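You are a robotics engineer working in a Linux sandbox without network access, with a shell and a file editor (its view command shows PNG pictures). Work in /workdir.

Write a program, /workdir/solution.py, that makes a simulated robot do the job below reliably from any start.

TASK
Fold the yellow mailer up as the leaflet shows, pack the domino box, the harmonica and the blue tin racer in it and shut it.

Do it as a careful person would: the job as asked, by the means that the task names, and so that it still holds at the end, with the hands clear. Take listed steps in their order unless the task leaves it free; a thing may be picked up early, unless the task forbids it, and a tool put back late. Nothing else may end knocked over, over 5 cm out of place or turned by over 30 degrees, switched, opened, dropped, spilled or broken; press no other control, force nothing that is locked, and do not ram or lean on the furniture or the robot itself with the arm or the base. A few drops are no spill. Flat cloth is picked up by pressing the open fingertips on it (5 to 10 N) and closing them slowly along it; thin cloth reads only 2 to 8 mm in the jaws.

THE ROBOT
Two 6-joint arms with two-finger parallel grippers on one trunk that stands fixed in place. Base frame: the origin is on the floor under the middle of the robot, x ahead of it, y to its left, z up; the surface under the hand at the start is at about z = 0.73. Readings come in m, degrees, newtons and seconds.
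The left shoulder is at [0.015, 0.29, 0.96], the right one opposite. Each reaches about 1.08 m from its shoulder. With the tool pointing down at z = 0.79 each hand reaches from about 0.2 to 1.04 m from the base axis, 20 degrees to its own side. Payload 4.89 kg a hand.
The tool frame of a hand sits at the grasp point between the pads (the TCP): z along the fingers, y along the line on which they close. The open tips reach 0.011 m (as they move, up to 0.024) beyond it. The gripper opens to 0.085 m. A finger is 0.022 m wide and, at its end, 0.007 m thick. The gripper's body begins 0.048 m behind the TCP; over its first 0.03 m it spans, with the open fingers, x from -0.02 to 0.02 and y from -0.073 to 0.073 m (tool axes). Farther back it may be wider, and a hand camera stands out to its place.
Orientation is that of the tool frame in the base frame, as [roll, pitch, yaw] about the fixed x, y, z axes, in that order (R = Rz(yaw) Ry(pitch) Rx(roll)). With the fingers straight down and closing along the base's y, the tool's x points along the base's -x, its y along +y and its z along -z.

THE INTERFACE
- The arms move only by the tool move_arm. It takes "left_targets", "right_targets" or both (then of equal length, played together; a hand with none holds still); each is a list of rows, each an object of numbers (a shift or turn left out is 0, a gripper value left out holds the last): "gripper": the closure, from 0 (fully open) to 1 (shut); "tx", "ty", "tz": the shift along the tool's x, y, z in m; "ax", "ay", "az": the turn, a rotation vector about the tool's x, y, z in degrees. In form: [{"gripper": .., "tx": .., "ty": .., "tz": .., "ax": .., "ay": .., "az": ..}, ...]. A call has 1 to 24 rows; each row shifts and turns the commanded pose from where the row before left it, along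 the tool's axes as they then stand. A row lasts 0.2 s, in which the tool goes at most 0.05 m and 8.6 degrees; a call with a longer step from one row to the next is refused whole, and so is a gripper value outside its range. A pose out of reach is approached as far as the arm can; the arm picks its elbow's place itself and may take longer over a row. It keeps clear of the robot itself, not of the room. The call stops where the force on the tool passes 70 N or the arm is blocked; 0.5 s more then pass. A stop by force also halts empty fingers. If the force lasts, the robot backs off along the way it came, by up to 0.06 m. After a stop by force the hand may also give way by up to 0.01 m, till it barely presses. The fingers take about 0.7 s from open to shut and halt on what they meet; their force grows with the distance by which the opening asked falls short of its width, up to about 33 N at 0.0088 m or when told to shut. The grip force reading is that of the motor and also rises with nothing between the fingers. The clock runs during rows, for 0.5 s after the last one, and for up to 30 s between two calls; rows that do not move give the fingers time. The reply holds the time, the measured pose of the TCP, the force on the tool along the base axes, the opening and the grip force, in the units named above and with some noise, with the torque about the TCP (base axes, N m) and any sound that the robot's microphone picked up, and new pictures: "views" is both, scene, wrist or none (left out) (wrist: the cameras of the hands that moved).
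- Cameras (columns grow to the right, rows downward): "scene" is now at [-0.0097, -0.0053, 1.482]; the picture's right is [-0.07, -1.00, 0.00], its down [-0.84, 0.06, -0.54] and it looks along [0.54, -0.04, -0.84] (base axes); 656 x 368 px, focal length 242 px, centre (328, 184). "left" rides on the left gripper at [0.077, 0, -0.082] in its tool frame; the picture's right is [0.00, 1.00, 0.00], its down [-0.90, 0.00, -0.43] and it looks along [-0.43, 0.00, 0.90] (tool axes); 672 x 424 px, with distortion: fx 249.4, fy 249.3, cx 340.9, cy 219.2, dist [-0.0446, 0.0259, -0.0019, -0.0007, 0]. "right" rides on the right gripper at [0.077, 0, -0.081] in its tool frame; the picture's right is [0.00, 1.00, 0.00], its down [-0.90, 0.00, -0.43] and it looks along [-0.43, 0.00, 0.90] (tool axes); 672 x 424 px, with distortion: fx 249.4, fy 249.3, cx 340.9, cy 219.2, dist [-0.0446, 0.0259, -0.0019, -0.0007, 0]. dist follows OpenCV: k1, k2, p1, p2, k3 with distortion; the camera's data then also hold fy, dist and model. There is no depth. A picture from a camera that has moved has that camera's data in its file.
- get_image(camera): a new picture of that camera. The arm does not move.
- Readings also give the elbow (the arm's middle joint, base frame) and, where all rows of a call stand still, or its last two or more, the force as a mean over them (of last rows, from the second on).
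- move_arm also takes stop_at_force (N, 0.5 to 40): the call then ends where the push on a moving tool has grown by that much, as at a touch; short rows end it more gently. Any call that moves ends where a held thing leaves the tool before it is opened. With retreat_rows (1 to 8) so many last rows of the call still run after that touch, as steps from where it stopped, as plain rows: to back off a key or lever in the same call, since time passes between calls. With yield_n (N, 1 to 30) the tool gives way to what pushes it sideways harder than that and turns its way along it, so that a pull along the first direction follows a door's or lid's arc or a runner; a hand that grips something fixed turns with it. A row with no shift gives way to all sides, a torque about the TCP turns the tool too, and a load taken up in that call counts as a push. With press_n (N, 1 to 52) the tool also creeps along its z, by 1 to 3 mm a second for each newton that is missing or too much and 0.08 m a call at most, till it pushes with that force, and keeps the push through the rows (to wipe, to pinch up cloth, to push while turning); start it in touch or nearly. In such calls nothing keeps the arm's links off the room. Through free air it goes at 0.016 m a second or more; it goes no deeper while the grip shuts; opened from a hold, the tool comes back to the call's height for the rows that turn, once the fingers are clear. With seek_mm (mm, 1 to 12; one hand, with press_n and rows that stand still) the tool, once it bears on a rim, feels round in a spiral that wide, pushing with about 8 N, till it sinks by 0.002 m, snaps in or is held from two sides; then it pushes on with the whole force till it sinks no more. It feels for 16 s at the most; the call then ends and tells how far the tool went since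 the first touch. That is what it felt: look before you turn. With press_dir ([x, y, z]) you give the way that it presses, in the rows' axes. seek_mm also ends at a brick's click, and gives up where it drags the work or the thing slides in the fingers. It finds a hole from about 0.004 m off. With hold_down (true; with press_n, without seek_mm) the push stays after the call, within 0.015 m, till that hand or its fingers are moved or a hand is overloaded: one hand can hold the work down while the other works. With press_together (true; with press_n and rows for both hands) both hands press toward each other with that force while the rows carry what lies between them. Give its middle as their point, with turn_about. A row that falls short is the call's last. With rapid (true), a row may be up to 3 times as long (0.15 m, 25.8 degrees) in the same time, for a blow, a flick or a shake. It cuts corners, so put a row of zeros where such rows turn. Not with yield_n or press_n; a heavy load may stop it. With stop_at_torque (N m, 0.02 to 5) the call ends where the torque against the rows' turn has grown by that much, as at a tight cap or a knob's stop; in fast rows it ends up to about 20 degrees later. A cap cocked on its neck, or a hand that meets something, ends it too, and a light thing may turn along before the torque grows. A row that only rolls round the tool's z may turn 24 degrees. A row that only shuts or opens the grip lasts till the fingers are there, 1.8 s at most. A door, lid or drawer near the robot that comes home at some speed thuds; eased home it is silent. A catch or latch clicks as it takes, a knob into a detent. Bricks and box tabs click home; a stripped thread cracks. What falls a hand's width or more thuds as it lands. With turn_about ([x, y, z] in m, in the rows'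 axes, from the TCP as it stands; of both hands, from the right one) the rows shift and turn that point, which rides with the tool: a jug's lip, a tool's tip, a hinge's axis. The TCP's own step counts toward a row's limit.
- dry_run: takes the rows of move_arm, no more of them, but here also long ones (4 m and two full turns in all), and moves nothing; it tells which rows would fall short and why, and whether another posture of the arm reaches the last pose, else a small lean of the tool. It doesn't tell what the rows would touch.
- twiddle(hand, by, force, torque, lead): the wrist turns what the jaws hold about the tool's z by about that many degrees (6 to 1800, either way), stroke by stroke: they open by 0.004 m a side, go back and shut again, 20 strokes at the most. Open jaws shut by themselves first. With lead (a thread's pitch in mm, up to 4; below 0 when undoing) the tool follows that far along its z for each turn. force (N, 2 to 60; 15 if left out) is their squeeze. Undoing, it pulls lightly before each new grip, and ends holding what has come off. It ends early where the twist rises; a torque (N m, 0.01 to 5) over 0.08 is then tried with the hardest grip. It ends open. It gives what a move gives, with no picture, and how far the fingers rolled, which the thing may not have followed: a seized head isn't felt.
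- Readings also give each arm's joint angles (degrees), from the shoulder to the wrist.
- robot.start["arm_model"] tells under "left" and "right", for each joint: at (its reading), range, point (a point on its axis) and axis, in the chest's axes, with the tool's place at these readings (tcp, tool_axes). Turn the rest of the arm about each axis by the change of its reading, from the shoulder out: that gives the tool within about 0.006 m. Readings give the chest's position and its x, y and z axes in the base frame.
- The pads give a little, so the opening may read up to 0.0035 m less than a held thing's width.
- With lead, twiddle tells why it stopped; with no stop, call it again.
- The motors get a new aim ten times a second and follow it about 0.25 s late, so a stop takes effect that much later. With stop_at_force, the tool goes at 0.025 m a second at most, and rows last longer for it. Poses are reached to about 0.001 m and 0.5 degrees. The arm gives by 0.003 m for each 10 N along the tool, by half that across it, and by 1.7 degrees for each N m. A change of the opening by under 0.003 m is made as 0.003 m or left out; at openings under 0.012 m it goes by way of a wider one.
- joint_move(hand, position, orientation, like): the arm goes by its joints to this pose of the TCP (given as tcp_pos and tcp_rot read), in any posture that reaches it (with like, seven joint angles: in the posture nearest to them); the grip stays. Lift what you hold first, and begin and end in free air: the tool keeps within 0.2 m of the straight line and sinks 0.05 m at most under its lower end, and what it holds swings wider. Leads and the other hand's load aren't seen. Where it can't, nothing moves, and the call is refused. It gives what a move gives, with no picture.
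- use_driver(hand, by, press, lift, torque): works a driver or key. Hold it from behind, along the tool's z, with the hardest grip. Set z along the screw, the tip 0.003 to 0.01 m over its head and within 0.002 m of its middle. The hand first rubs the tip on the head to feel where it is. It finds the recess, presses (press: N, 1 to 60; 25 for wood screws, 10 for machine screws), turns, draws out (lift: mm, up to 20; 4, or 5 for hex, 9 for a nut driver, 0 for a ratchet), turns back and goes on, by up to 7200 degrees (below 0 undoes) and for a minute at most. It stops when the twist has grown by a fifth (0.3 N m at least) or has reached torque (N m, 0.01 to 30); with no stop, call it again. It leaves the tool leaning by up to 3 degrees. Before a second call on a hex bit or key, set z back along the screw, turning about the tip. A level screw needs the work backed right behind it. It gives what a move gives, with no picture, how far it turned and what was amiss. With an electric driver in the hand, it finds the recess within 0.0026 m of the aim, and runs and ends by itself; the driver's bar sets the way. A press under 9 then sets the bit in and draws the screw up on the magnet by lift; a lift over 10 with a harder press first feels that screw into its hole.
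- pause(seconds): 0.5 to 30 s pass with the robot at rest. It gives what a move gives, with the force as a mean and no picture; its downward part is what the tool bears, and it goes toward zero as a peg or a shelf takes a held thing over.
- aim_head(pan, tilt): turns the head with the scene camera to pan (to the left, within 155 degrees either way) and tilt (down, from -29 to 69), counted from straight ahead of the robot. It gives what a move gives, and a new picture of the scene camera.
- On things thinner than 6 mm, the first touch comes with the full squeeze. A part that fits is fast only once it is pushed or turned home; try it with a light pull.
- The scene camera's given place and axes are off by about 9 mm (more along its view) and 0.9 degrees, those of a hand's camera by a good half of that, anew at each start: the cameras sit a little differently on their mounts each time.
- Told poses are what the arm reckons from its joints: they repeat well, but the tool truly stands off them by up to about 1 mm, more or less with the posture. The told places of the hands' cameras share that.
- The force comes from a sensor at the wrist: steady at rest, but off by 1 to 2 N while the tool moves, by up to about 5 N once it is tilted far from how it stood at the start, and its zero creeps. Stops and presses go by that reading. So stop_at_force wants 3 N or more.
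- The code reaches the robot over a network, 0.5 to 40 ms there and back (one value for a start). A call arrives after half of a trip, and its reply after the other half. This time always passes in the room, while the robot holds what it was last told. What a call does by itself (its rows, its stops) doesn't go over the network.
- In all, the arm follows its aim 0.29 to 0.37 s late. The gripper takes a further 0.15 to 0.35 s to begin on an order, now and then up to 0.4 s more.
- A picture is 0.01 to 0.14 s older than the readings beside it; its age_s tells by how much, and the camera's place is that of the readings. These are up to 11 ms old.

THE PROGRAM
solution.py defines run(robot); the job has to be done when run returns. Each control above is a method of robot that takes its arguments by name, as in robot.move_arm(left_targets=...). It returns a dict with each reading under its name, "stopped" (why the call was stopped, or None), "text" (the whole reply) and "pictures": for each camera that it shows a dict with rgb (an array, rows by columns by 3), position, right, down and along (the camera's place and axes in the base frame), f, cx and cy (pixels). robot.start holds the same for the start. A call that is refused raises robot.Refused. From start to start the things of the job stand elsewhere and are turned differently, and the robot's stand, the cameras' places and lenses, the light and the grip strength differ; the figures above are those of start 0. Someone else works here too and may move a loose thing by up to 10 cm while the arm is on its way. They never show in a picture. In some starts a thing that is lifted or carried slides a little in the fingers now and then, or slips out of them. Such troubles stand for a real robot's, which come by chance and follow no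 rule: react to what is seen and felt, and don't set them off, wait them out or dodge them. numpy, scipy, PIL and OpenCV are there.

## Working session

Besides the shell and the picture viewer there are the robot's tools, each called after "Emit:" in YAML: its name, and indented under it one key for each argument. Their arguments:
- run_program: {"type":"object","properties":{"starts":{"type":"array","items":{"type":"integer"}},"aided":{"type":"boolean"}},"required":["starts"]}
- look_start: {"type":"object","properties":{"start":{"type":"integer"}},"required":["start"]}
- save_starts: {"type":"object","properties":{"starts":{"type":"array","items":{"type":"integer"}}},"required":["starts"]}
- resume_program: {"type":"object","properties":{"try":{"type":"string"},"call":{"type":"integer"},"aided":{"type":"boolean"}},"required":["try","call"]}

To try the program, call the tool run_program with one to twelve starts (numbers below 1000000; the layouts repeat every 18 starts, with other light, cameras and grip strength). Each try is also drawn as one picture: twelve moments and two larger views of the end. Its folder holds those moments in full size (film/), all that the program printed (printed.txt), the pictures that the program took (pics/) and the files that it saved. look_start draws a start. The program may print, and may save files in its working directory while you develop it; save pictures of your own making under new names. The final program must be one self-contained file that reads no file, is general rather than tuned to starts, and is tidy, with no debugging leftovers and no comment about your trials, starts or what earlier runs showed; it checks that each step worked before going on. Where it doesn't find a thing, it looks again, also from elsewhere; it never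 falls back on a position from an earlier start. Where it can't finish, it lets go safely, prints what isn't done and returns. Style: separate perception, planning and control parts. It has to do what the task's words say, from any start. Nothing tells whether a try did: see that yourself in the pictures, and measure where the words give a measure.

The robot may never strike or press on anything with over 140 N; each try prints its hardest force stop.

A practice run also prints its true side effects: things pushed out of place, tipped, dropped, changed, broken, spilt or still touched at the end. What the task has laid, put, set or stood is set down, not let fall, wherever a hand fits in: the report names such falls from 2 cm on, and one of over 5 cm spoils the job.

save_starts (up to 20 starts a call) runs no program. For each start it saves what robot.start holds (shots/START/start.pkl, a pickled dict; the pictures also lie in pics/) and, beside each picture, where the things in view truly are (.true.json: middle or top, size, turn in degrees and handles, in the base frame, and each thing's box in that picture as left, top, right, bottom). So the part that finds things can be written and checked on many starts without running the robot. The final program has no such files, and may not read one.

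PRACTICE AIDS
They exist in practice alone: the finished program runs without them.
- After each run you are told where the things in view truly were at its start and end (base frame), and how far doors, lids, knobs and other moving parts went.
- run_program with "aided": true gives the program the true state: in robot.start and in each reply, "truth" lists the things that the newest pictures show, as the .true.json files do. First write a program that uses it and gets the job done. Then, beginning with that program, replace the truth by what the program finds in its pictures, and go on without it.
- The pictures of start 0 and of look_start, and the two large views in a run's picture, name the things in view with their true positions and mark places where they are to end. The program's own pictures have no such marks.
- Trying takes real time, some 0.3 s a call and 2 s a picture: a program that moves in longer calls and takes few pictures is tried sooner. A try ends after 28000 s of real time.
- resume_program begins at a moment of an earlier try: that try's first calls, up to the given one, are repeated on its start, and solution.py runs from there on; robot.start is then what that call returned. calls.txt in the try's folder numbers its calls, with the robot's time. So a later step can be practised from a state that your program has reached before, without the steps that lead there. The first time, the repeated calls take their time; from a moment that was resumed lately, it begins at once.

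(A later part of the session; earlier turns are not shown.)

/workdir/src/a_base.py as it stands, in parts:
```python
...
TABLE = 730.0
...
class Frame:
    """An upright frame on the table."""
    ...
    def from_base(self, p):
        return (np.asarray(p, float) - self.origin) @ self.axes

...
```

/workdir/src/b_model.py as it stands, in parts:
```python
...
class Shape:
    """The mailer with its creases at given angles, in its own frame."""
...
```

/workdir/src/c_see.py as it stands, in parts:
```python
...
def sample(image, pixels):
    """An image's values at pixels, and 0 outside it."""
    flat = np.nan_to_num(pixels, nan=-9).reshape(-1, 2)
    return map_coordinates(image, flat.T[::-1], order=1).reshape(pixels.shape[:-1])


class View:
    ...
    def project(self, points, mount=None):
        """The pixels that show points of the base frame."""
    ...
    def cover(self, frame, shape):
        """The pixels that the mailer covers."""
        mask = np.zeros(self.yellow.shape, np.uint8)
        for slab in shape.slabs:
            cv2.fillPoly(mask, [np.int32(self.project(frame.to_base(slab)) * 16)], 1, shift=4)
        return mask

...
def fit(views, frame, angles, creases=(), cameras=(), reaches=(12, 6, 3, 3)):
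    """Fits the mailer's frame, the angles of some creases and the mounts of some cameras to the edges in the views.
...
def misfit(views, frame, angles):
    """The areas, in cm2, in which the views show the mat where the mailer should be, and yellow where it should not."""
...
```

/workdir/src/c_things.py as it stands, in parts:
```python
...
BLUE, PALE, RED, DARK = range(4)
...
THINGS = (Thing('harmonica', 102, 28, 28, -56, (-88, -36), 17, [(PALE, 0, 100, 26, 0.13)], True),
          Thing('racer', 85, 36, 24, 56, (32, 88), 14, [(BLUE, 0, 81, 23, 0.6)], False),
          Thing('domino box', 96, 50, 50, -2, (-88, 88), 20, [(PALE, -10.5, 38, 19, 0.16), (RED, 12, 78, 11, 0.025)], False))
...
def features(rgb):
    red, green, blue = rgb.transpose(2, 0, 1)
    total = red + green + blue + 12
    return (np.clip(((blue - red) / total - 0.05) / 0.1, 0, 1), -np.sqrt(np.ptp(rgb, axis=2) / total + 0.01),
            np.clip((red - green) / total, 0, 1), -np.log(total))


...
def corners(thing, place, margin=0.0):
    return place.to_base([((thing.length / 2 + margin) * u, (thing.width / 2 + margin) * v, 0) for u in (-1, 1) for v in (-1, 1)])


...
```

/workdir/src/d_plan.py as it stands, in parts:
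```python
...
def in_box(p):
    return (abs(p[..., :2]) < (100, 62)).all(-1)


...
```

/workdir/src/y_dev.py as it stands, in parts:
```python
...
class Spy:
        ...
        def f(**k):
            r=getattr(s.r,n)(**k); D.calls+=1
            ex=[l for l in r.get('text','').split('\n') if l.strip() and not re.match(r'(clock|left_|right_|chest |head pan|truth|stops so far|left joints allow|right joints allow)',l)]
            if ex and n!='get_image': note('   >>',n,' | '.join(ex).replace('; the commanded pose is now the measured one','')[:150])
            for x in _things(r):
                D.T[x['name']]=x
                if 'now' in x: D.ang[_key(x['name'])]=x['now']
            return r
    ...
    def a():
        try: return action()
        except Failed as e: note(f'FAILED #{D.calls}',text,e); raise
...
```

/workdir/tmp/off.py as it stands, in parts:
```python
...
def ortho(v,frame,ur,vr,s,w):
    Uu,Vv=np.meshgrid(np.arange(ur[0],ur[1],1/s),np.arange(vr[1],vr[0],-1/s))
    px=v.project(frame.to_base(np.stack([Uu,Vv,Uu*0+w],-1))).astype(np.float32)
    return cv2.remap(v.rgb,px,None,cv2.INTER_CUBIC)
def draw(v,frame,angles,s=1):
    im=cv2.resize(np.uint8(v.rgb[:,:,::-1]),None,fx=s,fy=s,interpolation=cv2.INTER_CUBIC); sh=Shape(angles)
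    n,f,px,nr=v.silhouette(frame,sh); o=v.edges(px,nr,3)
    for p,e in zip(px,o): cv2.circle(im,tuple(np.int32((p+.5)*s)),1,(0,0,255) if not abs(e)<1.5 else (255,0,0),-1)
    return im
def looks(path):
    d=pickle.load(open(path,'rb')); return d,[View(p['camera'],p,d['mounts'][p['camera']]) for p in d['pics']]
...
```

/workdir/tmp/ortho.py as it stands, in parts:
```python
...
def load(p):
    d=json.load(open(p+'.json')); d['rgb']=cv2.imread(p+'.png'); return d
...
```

```bash
cd /workdir; sed -n '/== step 11/,$p' runs/043_start14/log.txt | grep -v 'stops so far: [0-9]*, the hardest at [0-9]* N$' | cut -c1-190 | grep -vE ' park | unhold '
```

```text
== step 11 the right wing #364
== #369 wing at 451,219,-93 moved 0.9 err [0.8 2.3] 0.2 bare 0 cpu 0.2 lid=-43/-43
#370 hold       654 l [-175.6  -24.6  155.8] e [0.1 0.4 0. ] 0.3 F [0. 1. 0.] w0  
#371 feel       659 l [-107.5  -25.    75.4] e [0.5 0.  0.3] 0.2 F [ 0. -0.  0.] w0  
#372 hold       660 l [-107.1  -24.3   63.3] e [-0.5  0.7  3.8] 0.4 F [-2.  1. 13.] w0  
#373 hold       662 l [-108.4  -23.6   62.3] e [-2.3  1.1  7.6] 0.7 F [-6. -4. 23.] w0  
#374 hold       662 l [-108.6  -23.6   62.1] e [-2.   2.3  8.8] 0.8 F [-6.  0. 26.] w0  
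FAILED #374 the right wing the holding hand did not find the card where it should be
#375 withdraw   663 r [185.2  40.6 184.8] e [ 0.  -0.2  0.2] 0.0 F [-0. -0. -0.] w0  
#376 withdraw   664 l [-108.   -23.6   61.9] e [ 0.8 -0.1  0.1] 0.1 F [-1. -1.  2.] w0  
#377 withdraw   666 l [-136.3  -24.6  160.4] e [ 0.7 -0.7  0.4] 0.3 F [-0.  0.  0.] w0  
== #381 wing_is_in at 451,217,-93 moved 2.9 err [0.5 2.2] -0.2 bare 0 cpu 0.3 lid=-43/-43 win+=-1/-1
== #384 wing at 451,217,-93 moved 0.1 err [0.5 2.3] -0.2 bare 0 cpu 0.2 lid=-43/-43
#385 hold       674 l [-175.   -25.8  155.3] e [ 0.7 -0.8 -0.4] 0.4 F [-0.  1.  0.] w0  
#386 feel       679 l [-107.2  -26.3   75.3] e [ 0.8 -1.3  0.3] 0.4 F [-0. -0. -0.] w0  
#387 hold       680 l [-106.9  -25.2   63.1] e [-0.3 -0.2  3.7] 0.5 F [-3. -2. 13.] w0  
#388 hold       681 l [-108.6  -24.9   62. ] e [-2.2  0.8  7.2] 0.8 F [-5. -2. 24.] w0  
#389 hold       682 l [-108.7  -25.    61.7] e [-2.1  1.2  8.3] 0.9 F [-5.  0. 26.] w0  
FAILED #389 the right wing the holding hand did not find the card where it should be
#390 withdraw   683 r [183.1  39.2 184.8] e [0. 0. 0.] 0.0 F [ 1. -0. -0.] w0  
#391 withdraw   684 l [-108.3  -25.3   61.8] e [ 0.7 -0.4  0.2] 0.3 F [-0. -0.  0.] w0  
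#392 withdraw   686 l [-136.9  -25.5  160.1] e [ 0.3 -0.5  0.1] 0.4 F [ 0.  0. -0.] w0  
== #396 wing_is_in at 451,214,-92 moved 3.0 err [0.2 2. ] 0.5 bare 0 cpu 0.3 lid=-43/-43 win+=-1/-1
== #399 wing at 451,214,-92 moved 0.0 err [0.2 2. ] 0.5 bare 0 cpu 0.2 lid=-43/-43
#400 hold       694 l [-175.4  -24.9  156.4] e [0.4 0.1 0.6] 0.2 F [1. 1. 1.] w0  
#401 feel       699 l [-108.6  -25.3   74.7] e [-0.6 -0.3 -0.4] 0.4 F [-0. -0.  0.] w0  
#402 hold       700 l [-108.5  -25.1   62.3] e [-1.9 -0.1  2.8] 0.4 F [-3. -2. 12.] w0  
#403 hold       701 l [-110.   -24.8   61.2] e [-3.7  0.7  6.7] 0.8 F [-6. -2. 23.] w0  
#404 hold       702 l [-110.2  -24.8   60.7] e [-3.4  1.2  7.8] 1.0 F [-7. -0. 28.] w0  
FAILED #404 the right wing the holding hand did not find the card where it should be
#405 withdraw   703 r [181.3  37.4 185.9] e [ 0.2  0.1 -0.1] 0.0 F [ 1. -0.  0.] w0  
#406 withdraw   704 l [-111.   -24.6   60.5] e [-0.8  0.2 -0.1] 0.3 F [-1. -1.  4.] w0  
#407 withdraw   706 l [-138.8  -25.3  159.3] e [-0.3 -0.4 -0.7] 0.3 F [-0.  0.  0.] w0  
== #411 wing_is_in at 451,214,-93 moved 0.2 err [0.1 1.9] 0.5 bare 0 cpu 0.3 lid=-43/-43 win+=-1/-1
== #414 wing at 451,214,-93 moved 0.1 err [0.  1.9] 0.5 bare 0 cpu 0.2 lid=-43/-43
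#415 hold       714 l [-175.8  -24.9  155.4] e [-0.1  0.1 -0.3] 0.1 F [0. 1. 0.] w0  
#416 feel       719 l [-107.   -25.4   74.5] e [ 1.  -0.4 -0.6] 0.1 F [-0. -0.  0.] w0  
#417 hold       720 l [-107.3  -24.8   63.3] e [-0.7  0.2  3.9] 0.4 F [-3. -2. 14.] w0  
#418 hold       721 l [-108.4  -24.7   62.3] e [-2.   1.   7.1] 0.8 F [-5. -2. 24.] w0  
#419 hold       722 l [-108.6  -24.6   62.1] e [-1.9  1.8  8.2] 0.9 F [-6. -1. 26.] w0  
=- #421 hold_down at 451,213,-92 moved 1.9 err [-1.1  1.8] 0.1 bare 0 cpu 0.1 
#422 fold_wing  725 r [167.9 100.8 163.7] e [0.5 0.1 0.8] 0.2 F [ 1. -2.  2.] w85  
#423 fold_wing  726 r [116.4  98.5 121.8] e [-0.3  0.1 -0.4] 0.1 F [-0.  0. -0.] w85  
#424 pinch      729 r [116.3  97.8 121.7] e [-0.4 -0.6 -0.6] 0.2 F [0. 0. 0.] w3  win+=27
#425 fold_wing  733 r [ 68.8  79.6 134.7] e [0.8 3.1 2.9] 2.3 F [14.  5.  7.] w3  back=91 lid=-27 win+=147
#427 fold_wing  744 r [ 93.2  77.2 135.8] e [ 1.2  1.2 -0.5] 0.6 F [ 5.  3. -3.] w3  lid=-35 win+=90
#428 fold_wing  746 r [ 93.4  76.7 136. ] e [ 1.4  0.8 -0.2] 0.8 F [-0.  1. -2.] w50  lid=-40 win+=87
#429 fold_wing  747 r [ 91.6  43.7 197.6] e [-0.4 -0.1 -0.8] 0.1 F [ 1.  1. -2.] w50  
== #435 wing_is_in at 450,211,-92 moved 2.5 err [0.2 1.8] 0.5 bare 0 cpu 0.4 lid=-37/-40 win+=87/87
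== step 12 the left wing #435
== #438 wing at 450,211,-92 moved 0.1 err [0.3 1.8] 0.4 bare 0 cpu 0.2 lid=-37/-40
#439 hold       759 r [-175.5  -25.4  155.7] e [ 0.3 -0.4 -0.1] 0.1 F [ 0. -1.  1.] w0  
#440 feel       764 r [-107.5  -24.6   75.1] e [ 0.5  0.4 -0. ] 0.1 F [-1. -0.  0.] w0  
#441 hold       765 r [-106.3  -24.6   64.6] e [0.3 0.4 5.2] 0.4 F [-4. -2. 13.] w0  
#442 hold       766 r [-106.3  -24.6   64.3] e [0.3 1.1 9.5] 1.0 F [-5. -2. 23.] w0  
#443 hold       767 r [-106.4  -24.4   64.1] e [ 0.6  2.  10.9] 1.1 F [-5. -1. 25.] w0  
=- #445 hold_down at 450,212,-93 moved 1.4 err [1.2 1.7] 0.7 bare 0 cpu 0.1 
#446 fold_wing  770 l [167.9  91.1 166.2] e [ 0.5 -0.2  0. ] 0.5 F [-0.  1.  0.] w85  
#447 fold_wing  772 l [116.   93.1 126. ] e [-0.7  0.1  0.5] 0.3 F [0. 0. 0.] w85  
#448 pinch      774 l [116.5  92.7 125.6] e [-0.2 -0.2  0.1] 0.3 F [1. 0. 0.] w3  win-=27
#449 fold_wing  778 l [ 70.8  78.4 135.3] e [2.8 2.  3.4] 1.9 F [14.  1.  9.] w3  win-=146 lid=-26
#451 fold_wing  789 l [ 94.   73.9 137.4] e [2.  1.2 0.6] 0.8 F [5. 3. 1.] w3  win-=90 lid=-32
#452 fold_wing  792 l [ 93.7  73.5 137.9] e [1.7 0.8 1.1] 1.1 F [-0. -0.  1.] w50  win-=87 lid=-40
#453 fold_wing  792 l [ 92.2  37.6 198.3] e [ 0.2 -0.   0.9] 0.2 F [-0. -0.  1.] w50  
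== #459 wing_is_in at 450,216,-93 moved 3.5 err [0.6 1.6] 0.8 bare 0 cpu 0.3 lid=-37/-40 win-=90/87
== step 13 the tuck flap #459
#460 hold       804 r [-175.3  -25.1  155.8] e [ 0.4 -0.1  0. ] 0.6 F [-0. -1.  1.] w0  
#461 feel       809 r [-108.8  -26.    73.5] e [-0.8 -1.  -1.5] 0.4 F [ 0. -1.  1.] w0  
#462 hold       810 r [-108.   -25.5   63.7] e [-1.4 -0.5  4.2] 0.5 F [-2. -2. 12.] w0  
#463 hold       811 r [-107.9  -25.5   63.5] e [-1.8  0.1  8.9] 1.0 F [-5. -3. 23.] w0  
#464 hold       812 r [-108.2  -25.6   63.1] e [-1.7  0.7 10.2] 1.1 F [-6. -3. 25.] w0  
#465 hold       813 r [-108.7  -25.6   62.8] e [-1.7  1.6 10.8] 1.2 F [-6. -1. 26.] w0  
=- #467 hold_down at 451,216,-93 moved 1.3 err [1.4 1.5] 1.1 bare 0 cpu 0.1 
#468 fold_tuck  817 l [ 19.5 153.9 248. ] e [-0.5  0.3 -0.6] 0.4 F [ 0. -0. -1.] w81  
#469 fold_tuck  818 l [ 20.  142.5 190. ] e [0.  0.1 0.3] 0.2 F [-0. -0.  0.] w81  
#470 pinch      820 l [ 20.2 142.3 188.6] e [ 0.2 -0.1 -1. ] 0.3 F [ 0. -2.  1.] w3  lid=-36 flap=25
#471 fold_tuck  823 l [ 20.9 129.1 164.6] e [0.9 1.  3.5] 0.7 F [4. 3. 9.] w3  lid=-47 flap=101
#473 fold_tuck  828 l [ 21.  135.2 181.4] e [ 1.   0.1 -1.1] 0.5 F [ 1. -1.  2.] w3  lid=-43 flap=59
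#474 fold_tuck  830 l [ 20.2 135.3 181.9] e [ 0.2  0.2 -0.6] 0.1 F [-1. -0.  2.] w50  flap=56
#475 fold_tuck  831 l [ 20.3 117.6 244.3] e [ 0.3  0.9 -0.5] 0.1 F [-1.  0.  2.] w50  
== #481 tuck_is_in at 451,221,-95 moved 7.7 err [0.3 1.5] 0.6 bare 0 cpu 0.3 lid=-40/-42 flap=60/56
== step 14 shutting the lid #481
#482 hold       844 r [-176.3  -24.5  155.7] e [-0.6  0.5 -0.1] 0.3 F [ 1. -1.  2.] w0  
#483 feel       848 r [-108.6  -24.7   75. ] e [-0.6  0.3 -0. ] 0.3 F [-1.  0. -0.] w0  
#484 hold       850 r [-107.4  -24.4   63.9] e [-0.7  0.6  4.5] 0.1 F [-4. -2. 11.] w0  
#485 hold       851 r [-107.8  -24.4   63.3] e [-1.   1.2  9. ] 0.6 F [-4. -1. 20.] w0  
#486 hold       852 r [-107.9  -24.3   63. ] e [-1.1  1.7 11.2] 0.9 F [-5. -2. 25.] w0  
=- #488 hold_down at 450,222,-95 moved 1.6 err [1.2 1.7] 1.0 bare 0 cpu 0.1 
#489 shut_lid   856 l [ 19.8 105.3 156.4] e [-0.2 -0.5  1.1] 0.1 F [ 1. -0. -2.] w85  
#490 shut_lid   859 l [ 20.1 -21.3 165.3] e [ 0.1  0.7 -0.3] 0.1 F [-0.  1.  1.] w85  lid=28
#491 shut_lid   861 l [ 20.   -1.2 161.8] e [ 0.   0.9 -0.3] 0.1 F [1. 0. 0.] w50  
#493 shut_lid   868 l [ 20.2 -28.3  82.8] e [ 0.2 -0.9  0.1] 0.2 F [-2. -5.  5.] w51  win-=89 lid=69 flap=104 win+=89
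#494 shut_lid   869 l [ 20.  -39.6  67. ] e [ 0.   0.3 -0. ] 0.0 F [-2. -1.  3.] w85  
#495 press_lid  870 l [ 19.5 -48.3  63.6] e [-0.5  1.1  0.3] 0.5 F [-1.  2.  6.] w85  lid=72
#496 press_lid  871 l [ 19.6 -52.5  57.4] e [-0.4 -0.   0.4] 0.2 F [-2. -1.  6.] w85  lid=78 flap=99
#497 press_lid  872 l [ 19.6 -54.6  50.4] e [-0.4 -0.  -0.2] 0.4 F [-3.  0.  5.] w85  lid=85 flap=94
#498 press_lid  873 l [ 19.7 -55.8  45. ] e [-0.3 -0.1  0.8] 0.2 F [-1. -1.  5.] w85  lid=90 flap=89
#500 press_lid  880 l [ 19.5 -55.9  64.2] e [-0.5 -0.2 -0. ] 0.1 F [-1. -0.  2.] w85  
#501 press_lid  881 l [ 19.8 -56.5 154. ] e [-0.2 -0.7 -0.2] 0.1 F [-1. -1.  2.] w85  
== #507 is_shut at 452,223,-95 moved 2.2 err [1.  1.2] -0.3 bare 88 cpu 2.3 lid=183/91 flap=90/89 win+=90/89 win-=90/89
```

```bash
cd /workdir/tmp; cat > t12.py <<'E'
from off import *
d,vs=looks('/workdir/runs/043_start14/look507.pkl'); f=Frame(*d['frame']); a=d['angles']; print(a)
shut={'lid':90,'flap':90,('wing',-1):90,('wing',1):90}
for lid in (90,87,84,80,72,60):
    b={**a,**shut,'lid':lid}; g,c,s=fit(vs,f,b); g2,c2,s2=fit(vs,f,b,['lid'],reaches=(6,3,3)); print(lid,misfit(vs,g,b),'%.2f'%s,g.from_base(Frame(*d['true']).origin),c2['lid'],s2)
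b={**a,**shut}
im=[cv2.resize(draw(v,f,b,2),(1000,620)) for v in vs]
cv2.imwrite('a.png',np.vstack([np.hstack(im[:2]),np.hstack([im[2],im[2]*0])]))
E
python3 t12.py
```

```text
{('ear', -1, -1): 90, ('ear', 1, -1): 90, 'front': np.float64(92.59561264166138), 'back': np.float64(87.99579346436991), 'lid': np.float64(-40.14743452204324), 'flap': np.float64(59.812946512643585), ('ear', -1, 1): 90, ('ear', 1, 1): 90, ('outer', -1): 90, ('top', -1): 90, ('inner', -1): 90, ('outer', 1): 90, ('top', 1): 90, ('inner', 1): 90, ('wing', 1): np.float64(86.72119239141247), ('wing', -1): np.float64(89.57253305198957)}
90 [  0.  262.9] 0.72 [0.9 1.4 0. ] 162.82430562409172 0.6955445544554455
87 [  0.  261.9] 0.72 [0.9 1.4 0. ] 163.26050625800013 0.6954377311960542
84 [  2.5 260.1] 0.74 [0.8 1.2 0. ] 84.38754124135852 0.7428571428571429
80 [ 15.9 258.7] 0.73 [1.  4.1 0. ] 204.4402452157152 0.7764390896921017
72 [ 96.1 258.6] 0.72 [0.8 4.2 0. ] 77.08297374912905 0.7342105263157894
60 [167.7 258.8] 0.69 [0.9 4.3 0. ] 75.92597553853642 0.7288359788359788
```

View /workdir/tmp/a.png

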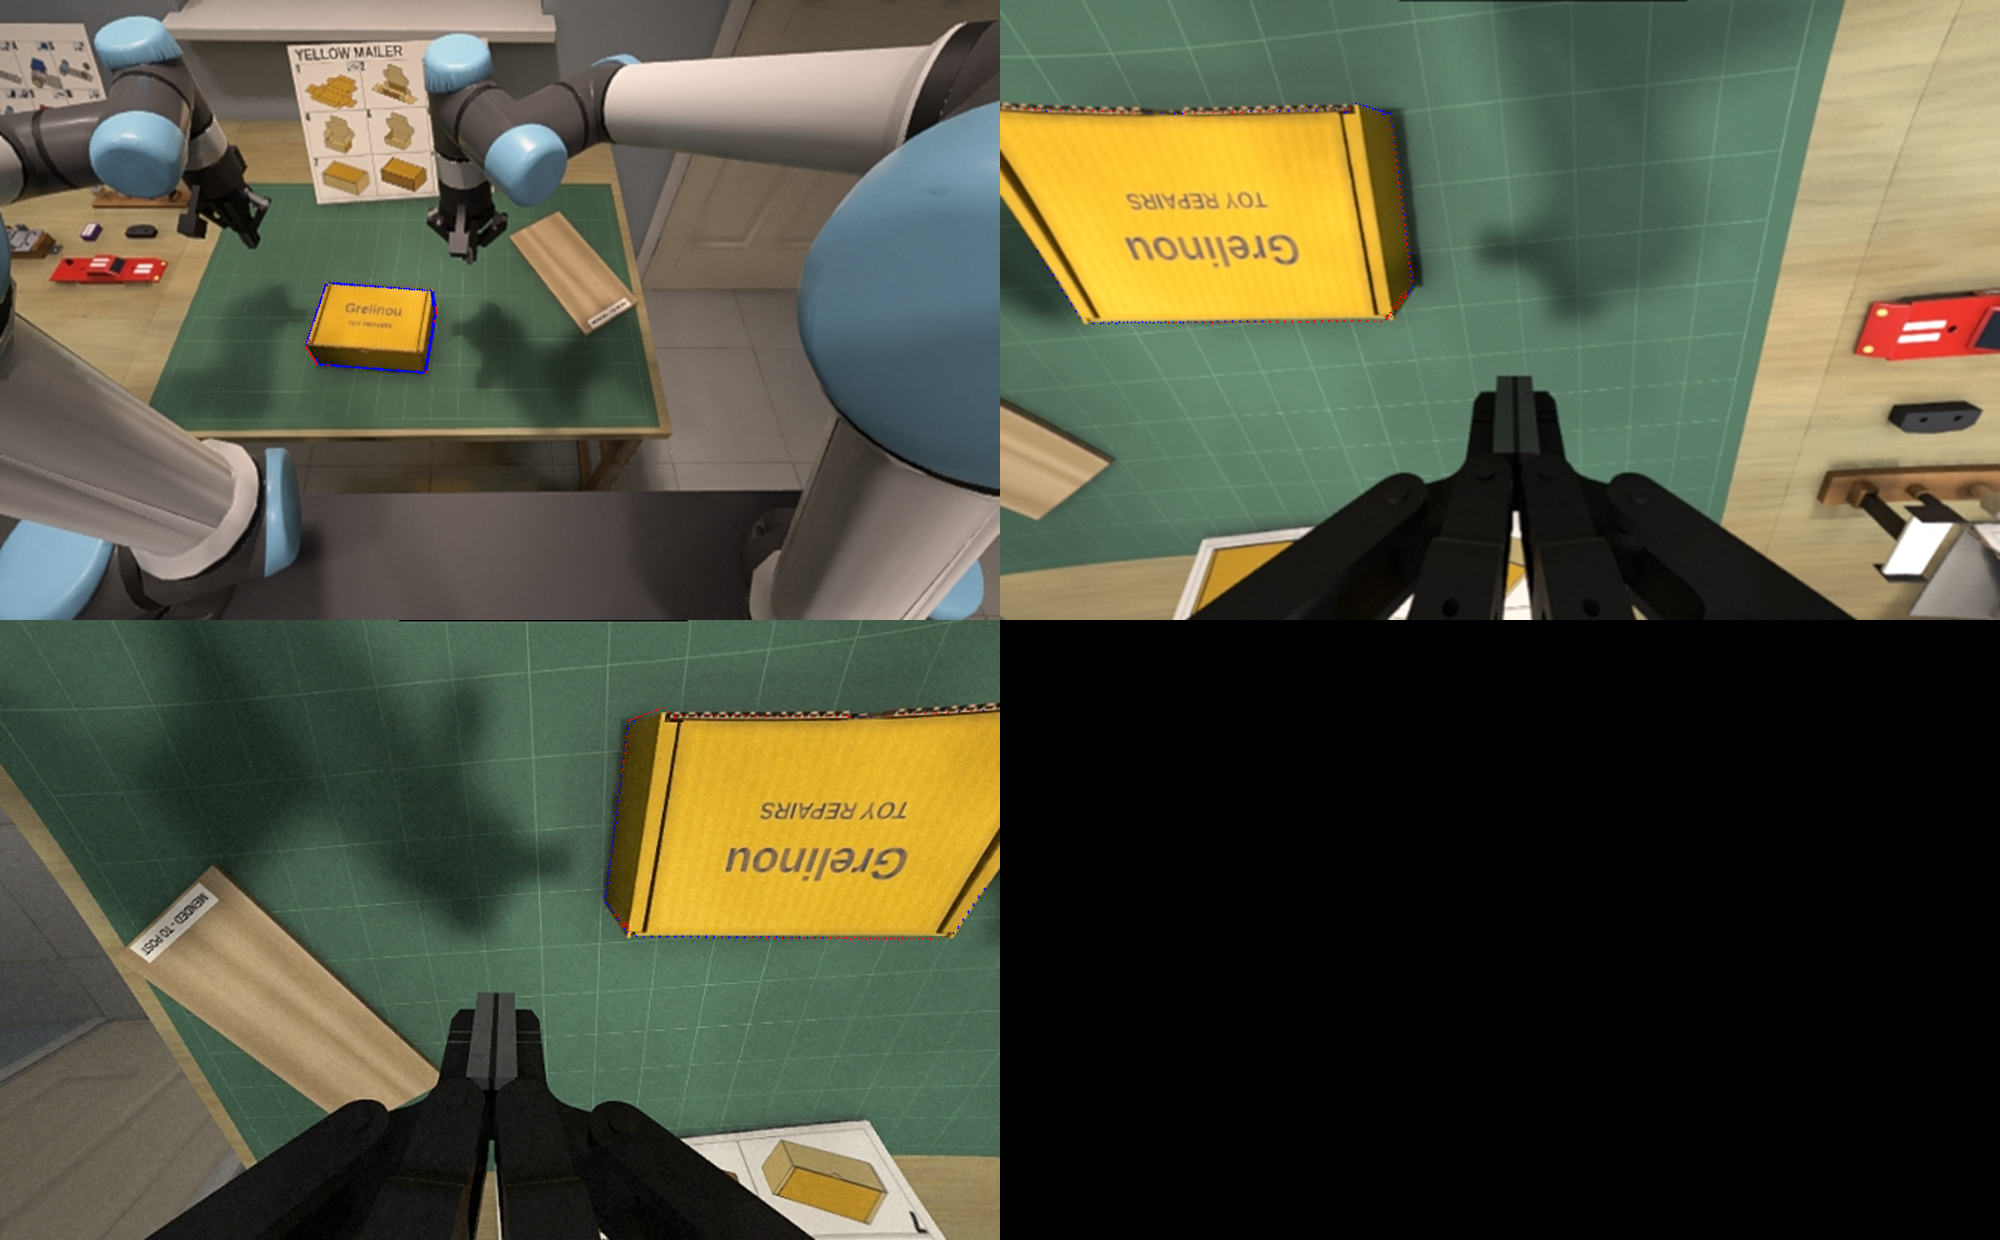

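```bash
cd /workdir/tmp; grep -E '^=- .*see|^== step (8|9|10)' ../runs/043_start14/log.txt | cut -c1-130; cat > t13.py <<'E'
from off import *
d,vs=looks('/workdir/runs/043_start14/look146.pkl'); f=Frame(*d['frame']); a=d['angles']
im=[]
for v in vs:
    x=draw(v,f,a,1); m=(v.green & cv2.erode(v.cover(f,Shape(a)),None))>0; x[m]=(255,0,255); im.append(cv2.resize(x,(800,480))); print(misfit([v],f,a))
cv2.imwrite('a.png',np.hstack(im))
E
python3 t13.py; ls ../runs/043_start14/look*
```

```text
=- #15 see domin scene r200 none
=- #15 see domin scene r480 [420.2 109.8   8. ] 37 s0.75 err [-1.7 -2.5]
=- #15 see racer scene r200 [370.2 182.2   8. ] 27 s0.74 err [-4.9 -5.4]
=- #15 see harmo scene r200 [326.3 250.6   8. ] 43 s0.44 err [-6.  -3.1]
== step 8 packing the harmonica #246
=- #251 see harmo right r140 [339.  246.7   8. ] 38 s0.76 err [ 1.6 -1.2]
=- #254 see harmo right r40 [336.  246.7   8. ] 36 s0.79 err [-0.8  0.6]
=- #270 see harmo right r90 [-52.   -6.7   2.2] 90 s0.93 err [-10.2  -2. ]
=- #274 see harmo right r90 [-52.   -6.7   2.2] 90 s0.92 err [-10.2  -2. ]
=- #296 see harmo right r90 [-51.    0.3   2.2] -88 s0.91 err [-6.2 -1.4]
=- #300 see harmo right r90 [-52.    0.3   2.2] -88 s0.90 err [-6.2 -0.4]
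=- #315 see harmo right r90 [-51.   -2.    2.2] 89 s0.90 err [-11.4  -1.7]
== step 9 packing the racer #315
=- #320 see racer right r140 [369.3 192.7   8. ] 29 s0.83 err [-1.8 -1.4]
=- #323 see racer right r40 [368.3 192.7   8. ] 29 s0.84 err [-2.7 -0.9]
=- #340 see racer right r90 [53.9  4.   2.2] 89 s0.81 err [-1.4 -1.1]
== step 10 packing the domino box #340
=- #345 see domin right r140 [422.1 117.8   8. ] 37 s0.92 err [-0.6 -0.8]
=- #348 see domin right r40 [421.2 117.8   8. ] 39 s0.91 err [-1.4 -0.2]
=- #364 see domin right r90 [-1.2  2.9  2.2] -89 s0.92 err [-1.3 -0.3]
[  0.  216.6]
[26.7 71.7]
../runs/043_start14/look004.pkl
../runs/043_start14/look008.pkl
../runs/043_start14/look012.pkl
../runs/043_start14/look015.pkl
../runs/043_start14/look022.pkl
../runs/043_start14/look043.pkl
../runs/043_start14/look051.pkl
../runs/043_start14/look077.pkl
../runs/043_start14/look084.pkl
../runs/043_start14/look098.pkl
../runs/043_start14/look104.pkl
../runs/043_start14/look118.pkl
../runs/043_start14/look125.pkl
../runs/043_start14/look139.pkl
../runs/043_start14/look146.pkl
../runs/043_start14/look188.pkl
../runs/043_start14/look194.pkl
../runs/043_start14/look217.pkl
../runs/043_start14/look223.pkl
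../runs/043_start14/look246.pkl
../runs/043_start14/look251.pkl
../runs/043_start14/look254.pkl
../runs/043_start14/look263.pkl
../runs/043_start14/look270.pkl
../runs/043_start14/look274.pkl
../runs/043_start14/look282.pkl
../runs/043_start14/look296.pkl
../runs/043_start14/look300.pkl
../runs/043_start14/look308.pkl
../runs/043_start14/look315.pkl
../runs/043_start14/look320.pkl
../runs/043_start14/look323.pkl
../runs/043_start14/look332.pkl
../runs/043_start14/look340.pkl
../runs/043_start14/look345.pkl
../runs/043_start14/look348.pkl
../runs/043_start14/look357.pkl
../runs/043_start14/look364.pkl
../runs/043_start14/look369.pkl
../runs/043_start14/look381.pkl
../runs/043_start14/look384.pkl
../runs/043_start14/look396.pkl
../runs/043_start14/look399.pkl
../runs/043_start14/look411.pkl
../runs/043_start14/look414.pkl
../runs/043_start14/look421.pkl
../runs/043_start14/look435.pkl
../runs/043_start14/look438.pkl
../runs/043_start14/look445.pkl
../runs/043_start14/look459.pkl
../runs/043_start14/look467.pkl
../runs/043_start14/look481.pkl
../runs/043_start14/look488.pkl
../runs/043_start14/look507.pkl
```

View /workdir/tmp/a.png

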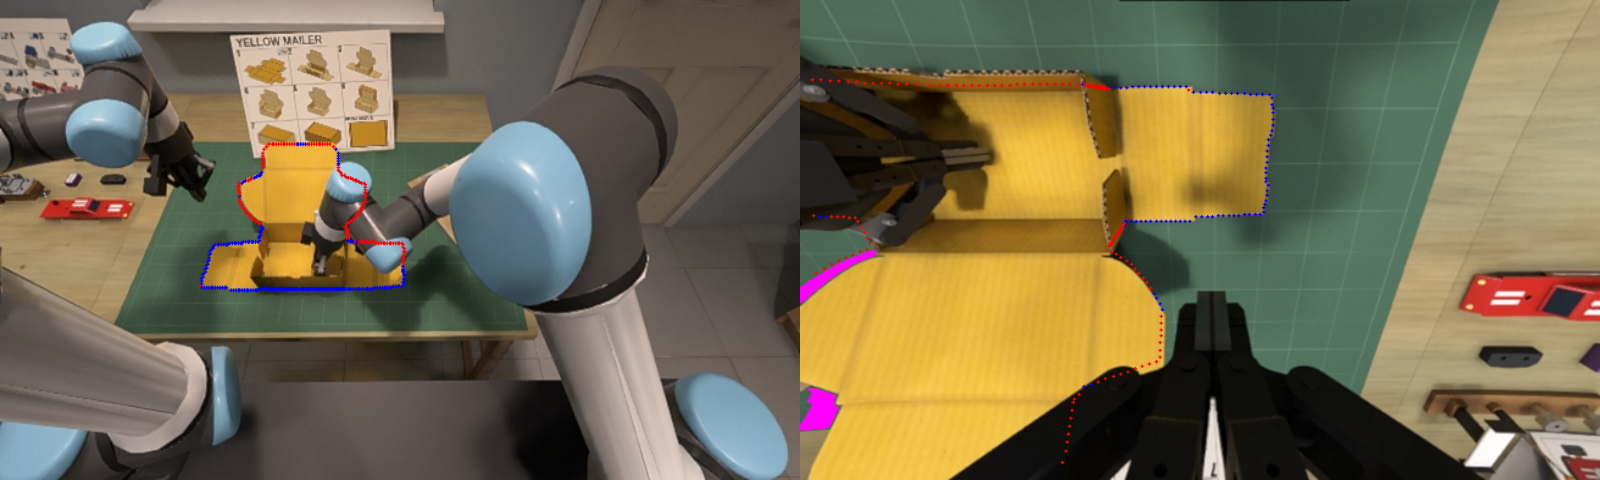

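```bash
cd /workdir/tmp; cat > t13.py <<'E'
from off import *
for n in (98,118,139,146,188):
    d,vs=looks('/workdir/runs/043_start14/look%03d.pkl'%n); f=Frame(*d['frame']); a=d['angles']; t=d['true_angles']
    g,b,s=fit(vs,f,{**a,**({k:90 for k in t if k[0]=='ear' and t[k]>80})},['front','back','lid','flap'])
    print(n,[(k,round(a.get(k,0)),round(b[k]),t[k]) for k in('front','back','lid','flap')],misfit(vs,g,b))
im=[]
for n in (270,296,315,340,364):
    d,vs=looks('/workdir/runs/043_start14/look%03d.pkl'%n); f=Frame(*d['frame']); x=d['things']['harmonica']
    o=np.uint8(ortho(vs[0],f,(-110,20),(-80,80),3,19.2)[:,:,::-1]).copy()
    P=Frame(*1000*np.array(x['centre'][:2]),x['yaw']); c=f.from_base(corners(THINGS[0],P))
    for u,v,_ in c: cv2.circle(o,(int((u+110)*3),int((80-v)*3)),3,(0,0,255),-1)
    im.append(o); print(x['centre'],x.get('size'))
cv2.imwrite('a.png',np.hstack(im))
E
python3 t13.py
```

```text
98 [('front', 93, 93, 90.8), ('back', 72, 88, 87.8), ('lid', -1, -43, -42.0), ('flap', 7, 1, 4.6)] [  0.2 249.6]
118 [('front', 93, 88, 86.0), ('back', 88, 82, 82.4), ('lid', -43, -42, -42.0), ('flap', 1, 3, 4.6)] [  0.  246.9]
139 [('front', 93, 87, 85.2), ('back', 88, 81, 81.3), ('lid', -43, -42, -42.0), ('flap', 1, 3, 4.6)] [  0. 244.]
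146 [('front', 93, 87, 85.2), ('back', 88, 81, 81.3), ('lid', -43, -42, -42.1), ('flap', 1, 5, 4.6)] [  0.  242.5]
188 [('front', 93, 90, 88.1), ('back', 88, 88, 87.9), ('lid', -43, -44, -42.7), ('flap', 1, 1, 4.6)] [366.2 250.3]
[0.448, 0.27, 0.743] [0.102, 0.028, 0.021]
[0.451, 0.269, 0.743] [0.102, 0.028, 0.021]
[0.464, 0.271, 0.743] [0.102, 0.028, 0.021]
[0.464, 0.271, 0.743] [0.102, 0.028, 0.021]
[0.464, 0.277, 0.743] [0.102, 0.028, 0.021]
```

View /workdir/tmp/a.png

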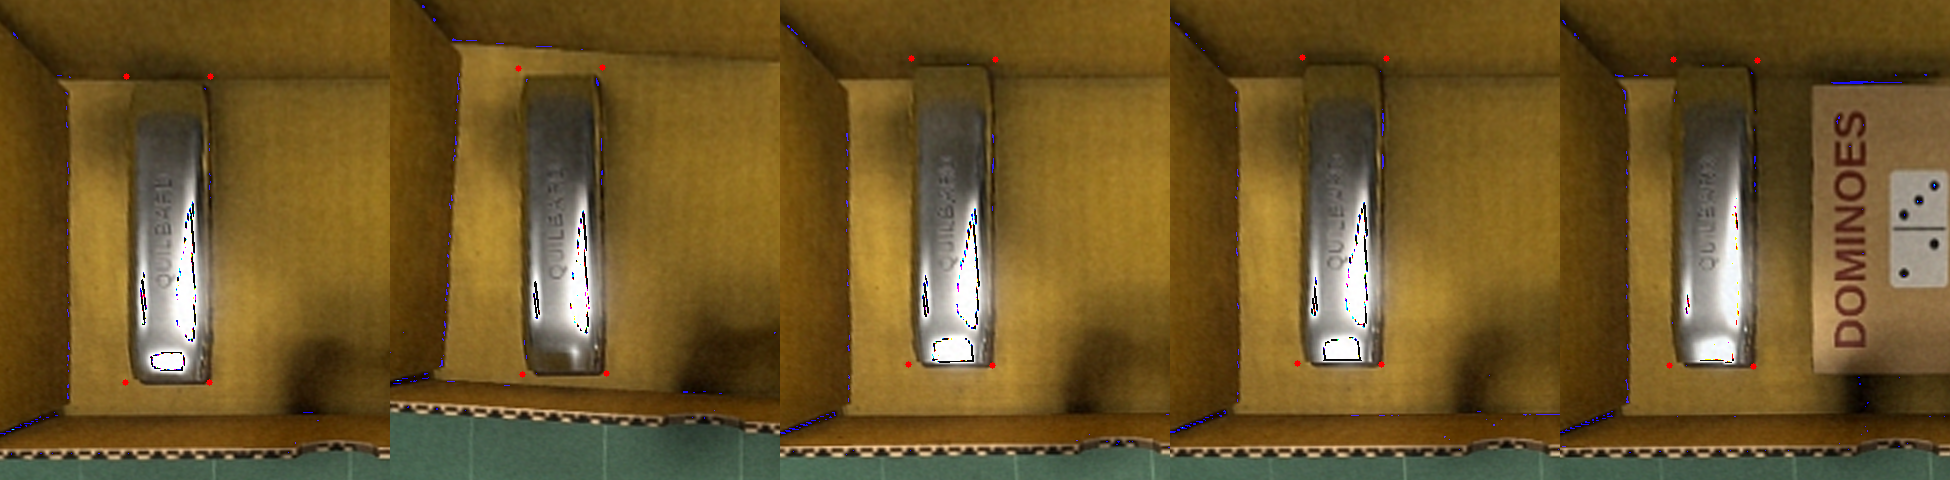

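```bash
cd /workdir/tmp; cat > t13.py <<'E'
from off import *
th=THINGS[0]
for p in sorted(glob.glob('/workdir/runs/04*/look*.pkl')):
    d=pickle.load(open(p,'rb'))
    if 'find_in_box' not in d.get('tag',[]): continue
    d,vs=looks(p); f=Frame(*d['frame']); x=d['things']['harmonica']; v=vs[0]
    P=Frame(*1000*np.array(x['centre'][:2]),x['yaw'],TABLE+2.2)
    if not in_box(f.from_base(P.origin)): continue
    way=P.axes[:,0]*np.sign(P.axes[:,0]@-f.axes[:,1]); st=np.arange(-18,19,3.)
    pts=P.origin+W*17+way*(51+st)[:,None,None]+P.axes[:,1]*np.arange(-8,9,2.)[:,None]
    print(p[14:],(10*sample(features(v.rgb)[PALE],v.project(pts)).mean(1)).round(1),(9*sample(v.yellow,v.project(pts)).mean(1)).round().astype(int))
E
python3 t13.py
```

```text
043_start14/look270.pkl [-1.5 -1.6 -1.6 -1.3 -1.3 -2.6 -4.9 -5.6 -5.7 -5.6 -6.4 -6.5 -6.7] [0 0 0 0 0 0 2 9 9 9 9 9 9]
043_start14/look274.pkl [-1.5 -1.7 -1.7 -1.3 -1.4 -2.7 -5.1 -5.6 -5.7 -5.7 -6.3 -6.6 -6.8] [0 0 0 0 0 0 3 9 9 9 9 9 9]
043_start14/look296.pkl [-1.5 -1.8 -2.2 -2.4 -3.9 -4.4 -5.7 -5.5 -6.4 -6.6 -5.8 -4.1 -3.1] [0 0 0 0 0 3 7 9 9 9 6 0 0]
043_start14/look300.pkl [-1.4 -1.8 -2.2 -2.3 -3.9 -4.6 -5.7 -5.5 -6.3 -6.5 -5.9 -4.1 -3.1] [0 0 0 0 0 3 8 9 9 9 7 0 0]
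043_start14/look315.pkl [-1.4 -1.4 -1.7 -1.3 -1.2 -1.2 -3.1 -5.1 -5.4 -5.6 -5.7 -5.7 -6.5] [0 0 0 0 0 0 0 4 9 9 9 9 9]
043_start14/look340.pkl [-1.4 -1.5 -1.7 -1.4 -1.2 -1.2 -3.3 -5.2 -5.5 -5.6 -5.7 -5.6 -6.6] [0 0 0 0 0 0 0 6 9 9 9 9 9]
043_start14/look364.pkl [-1.5 -1.6 -1.8 -1.4 -1.5 -1.6 -4.2 -5.4 -5.6 -5.7 -5.8 -5.6 -6.6] [0 0 0 0 0 0 1 8 9 9 9 9 9]
```

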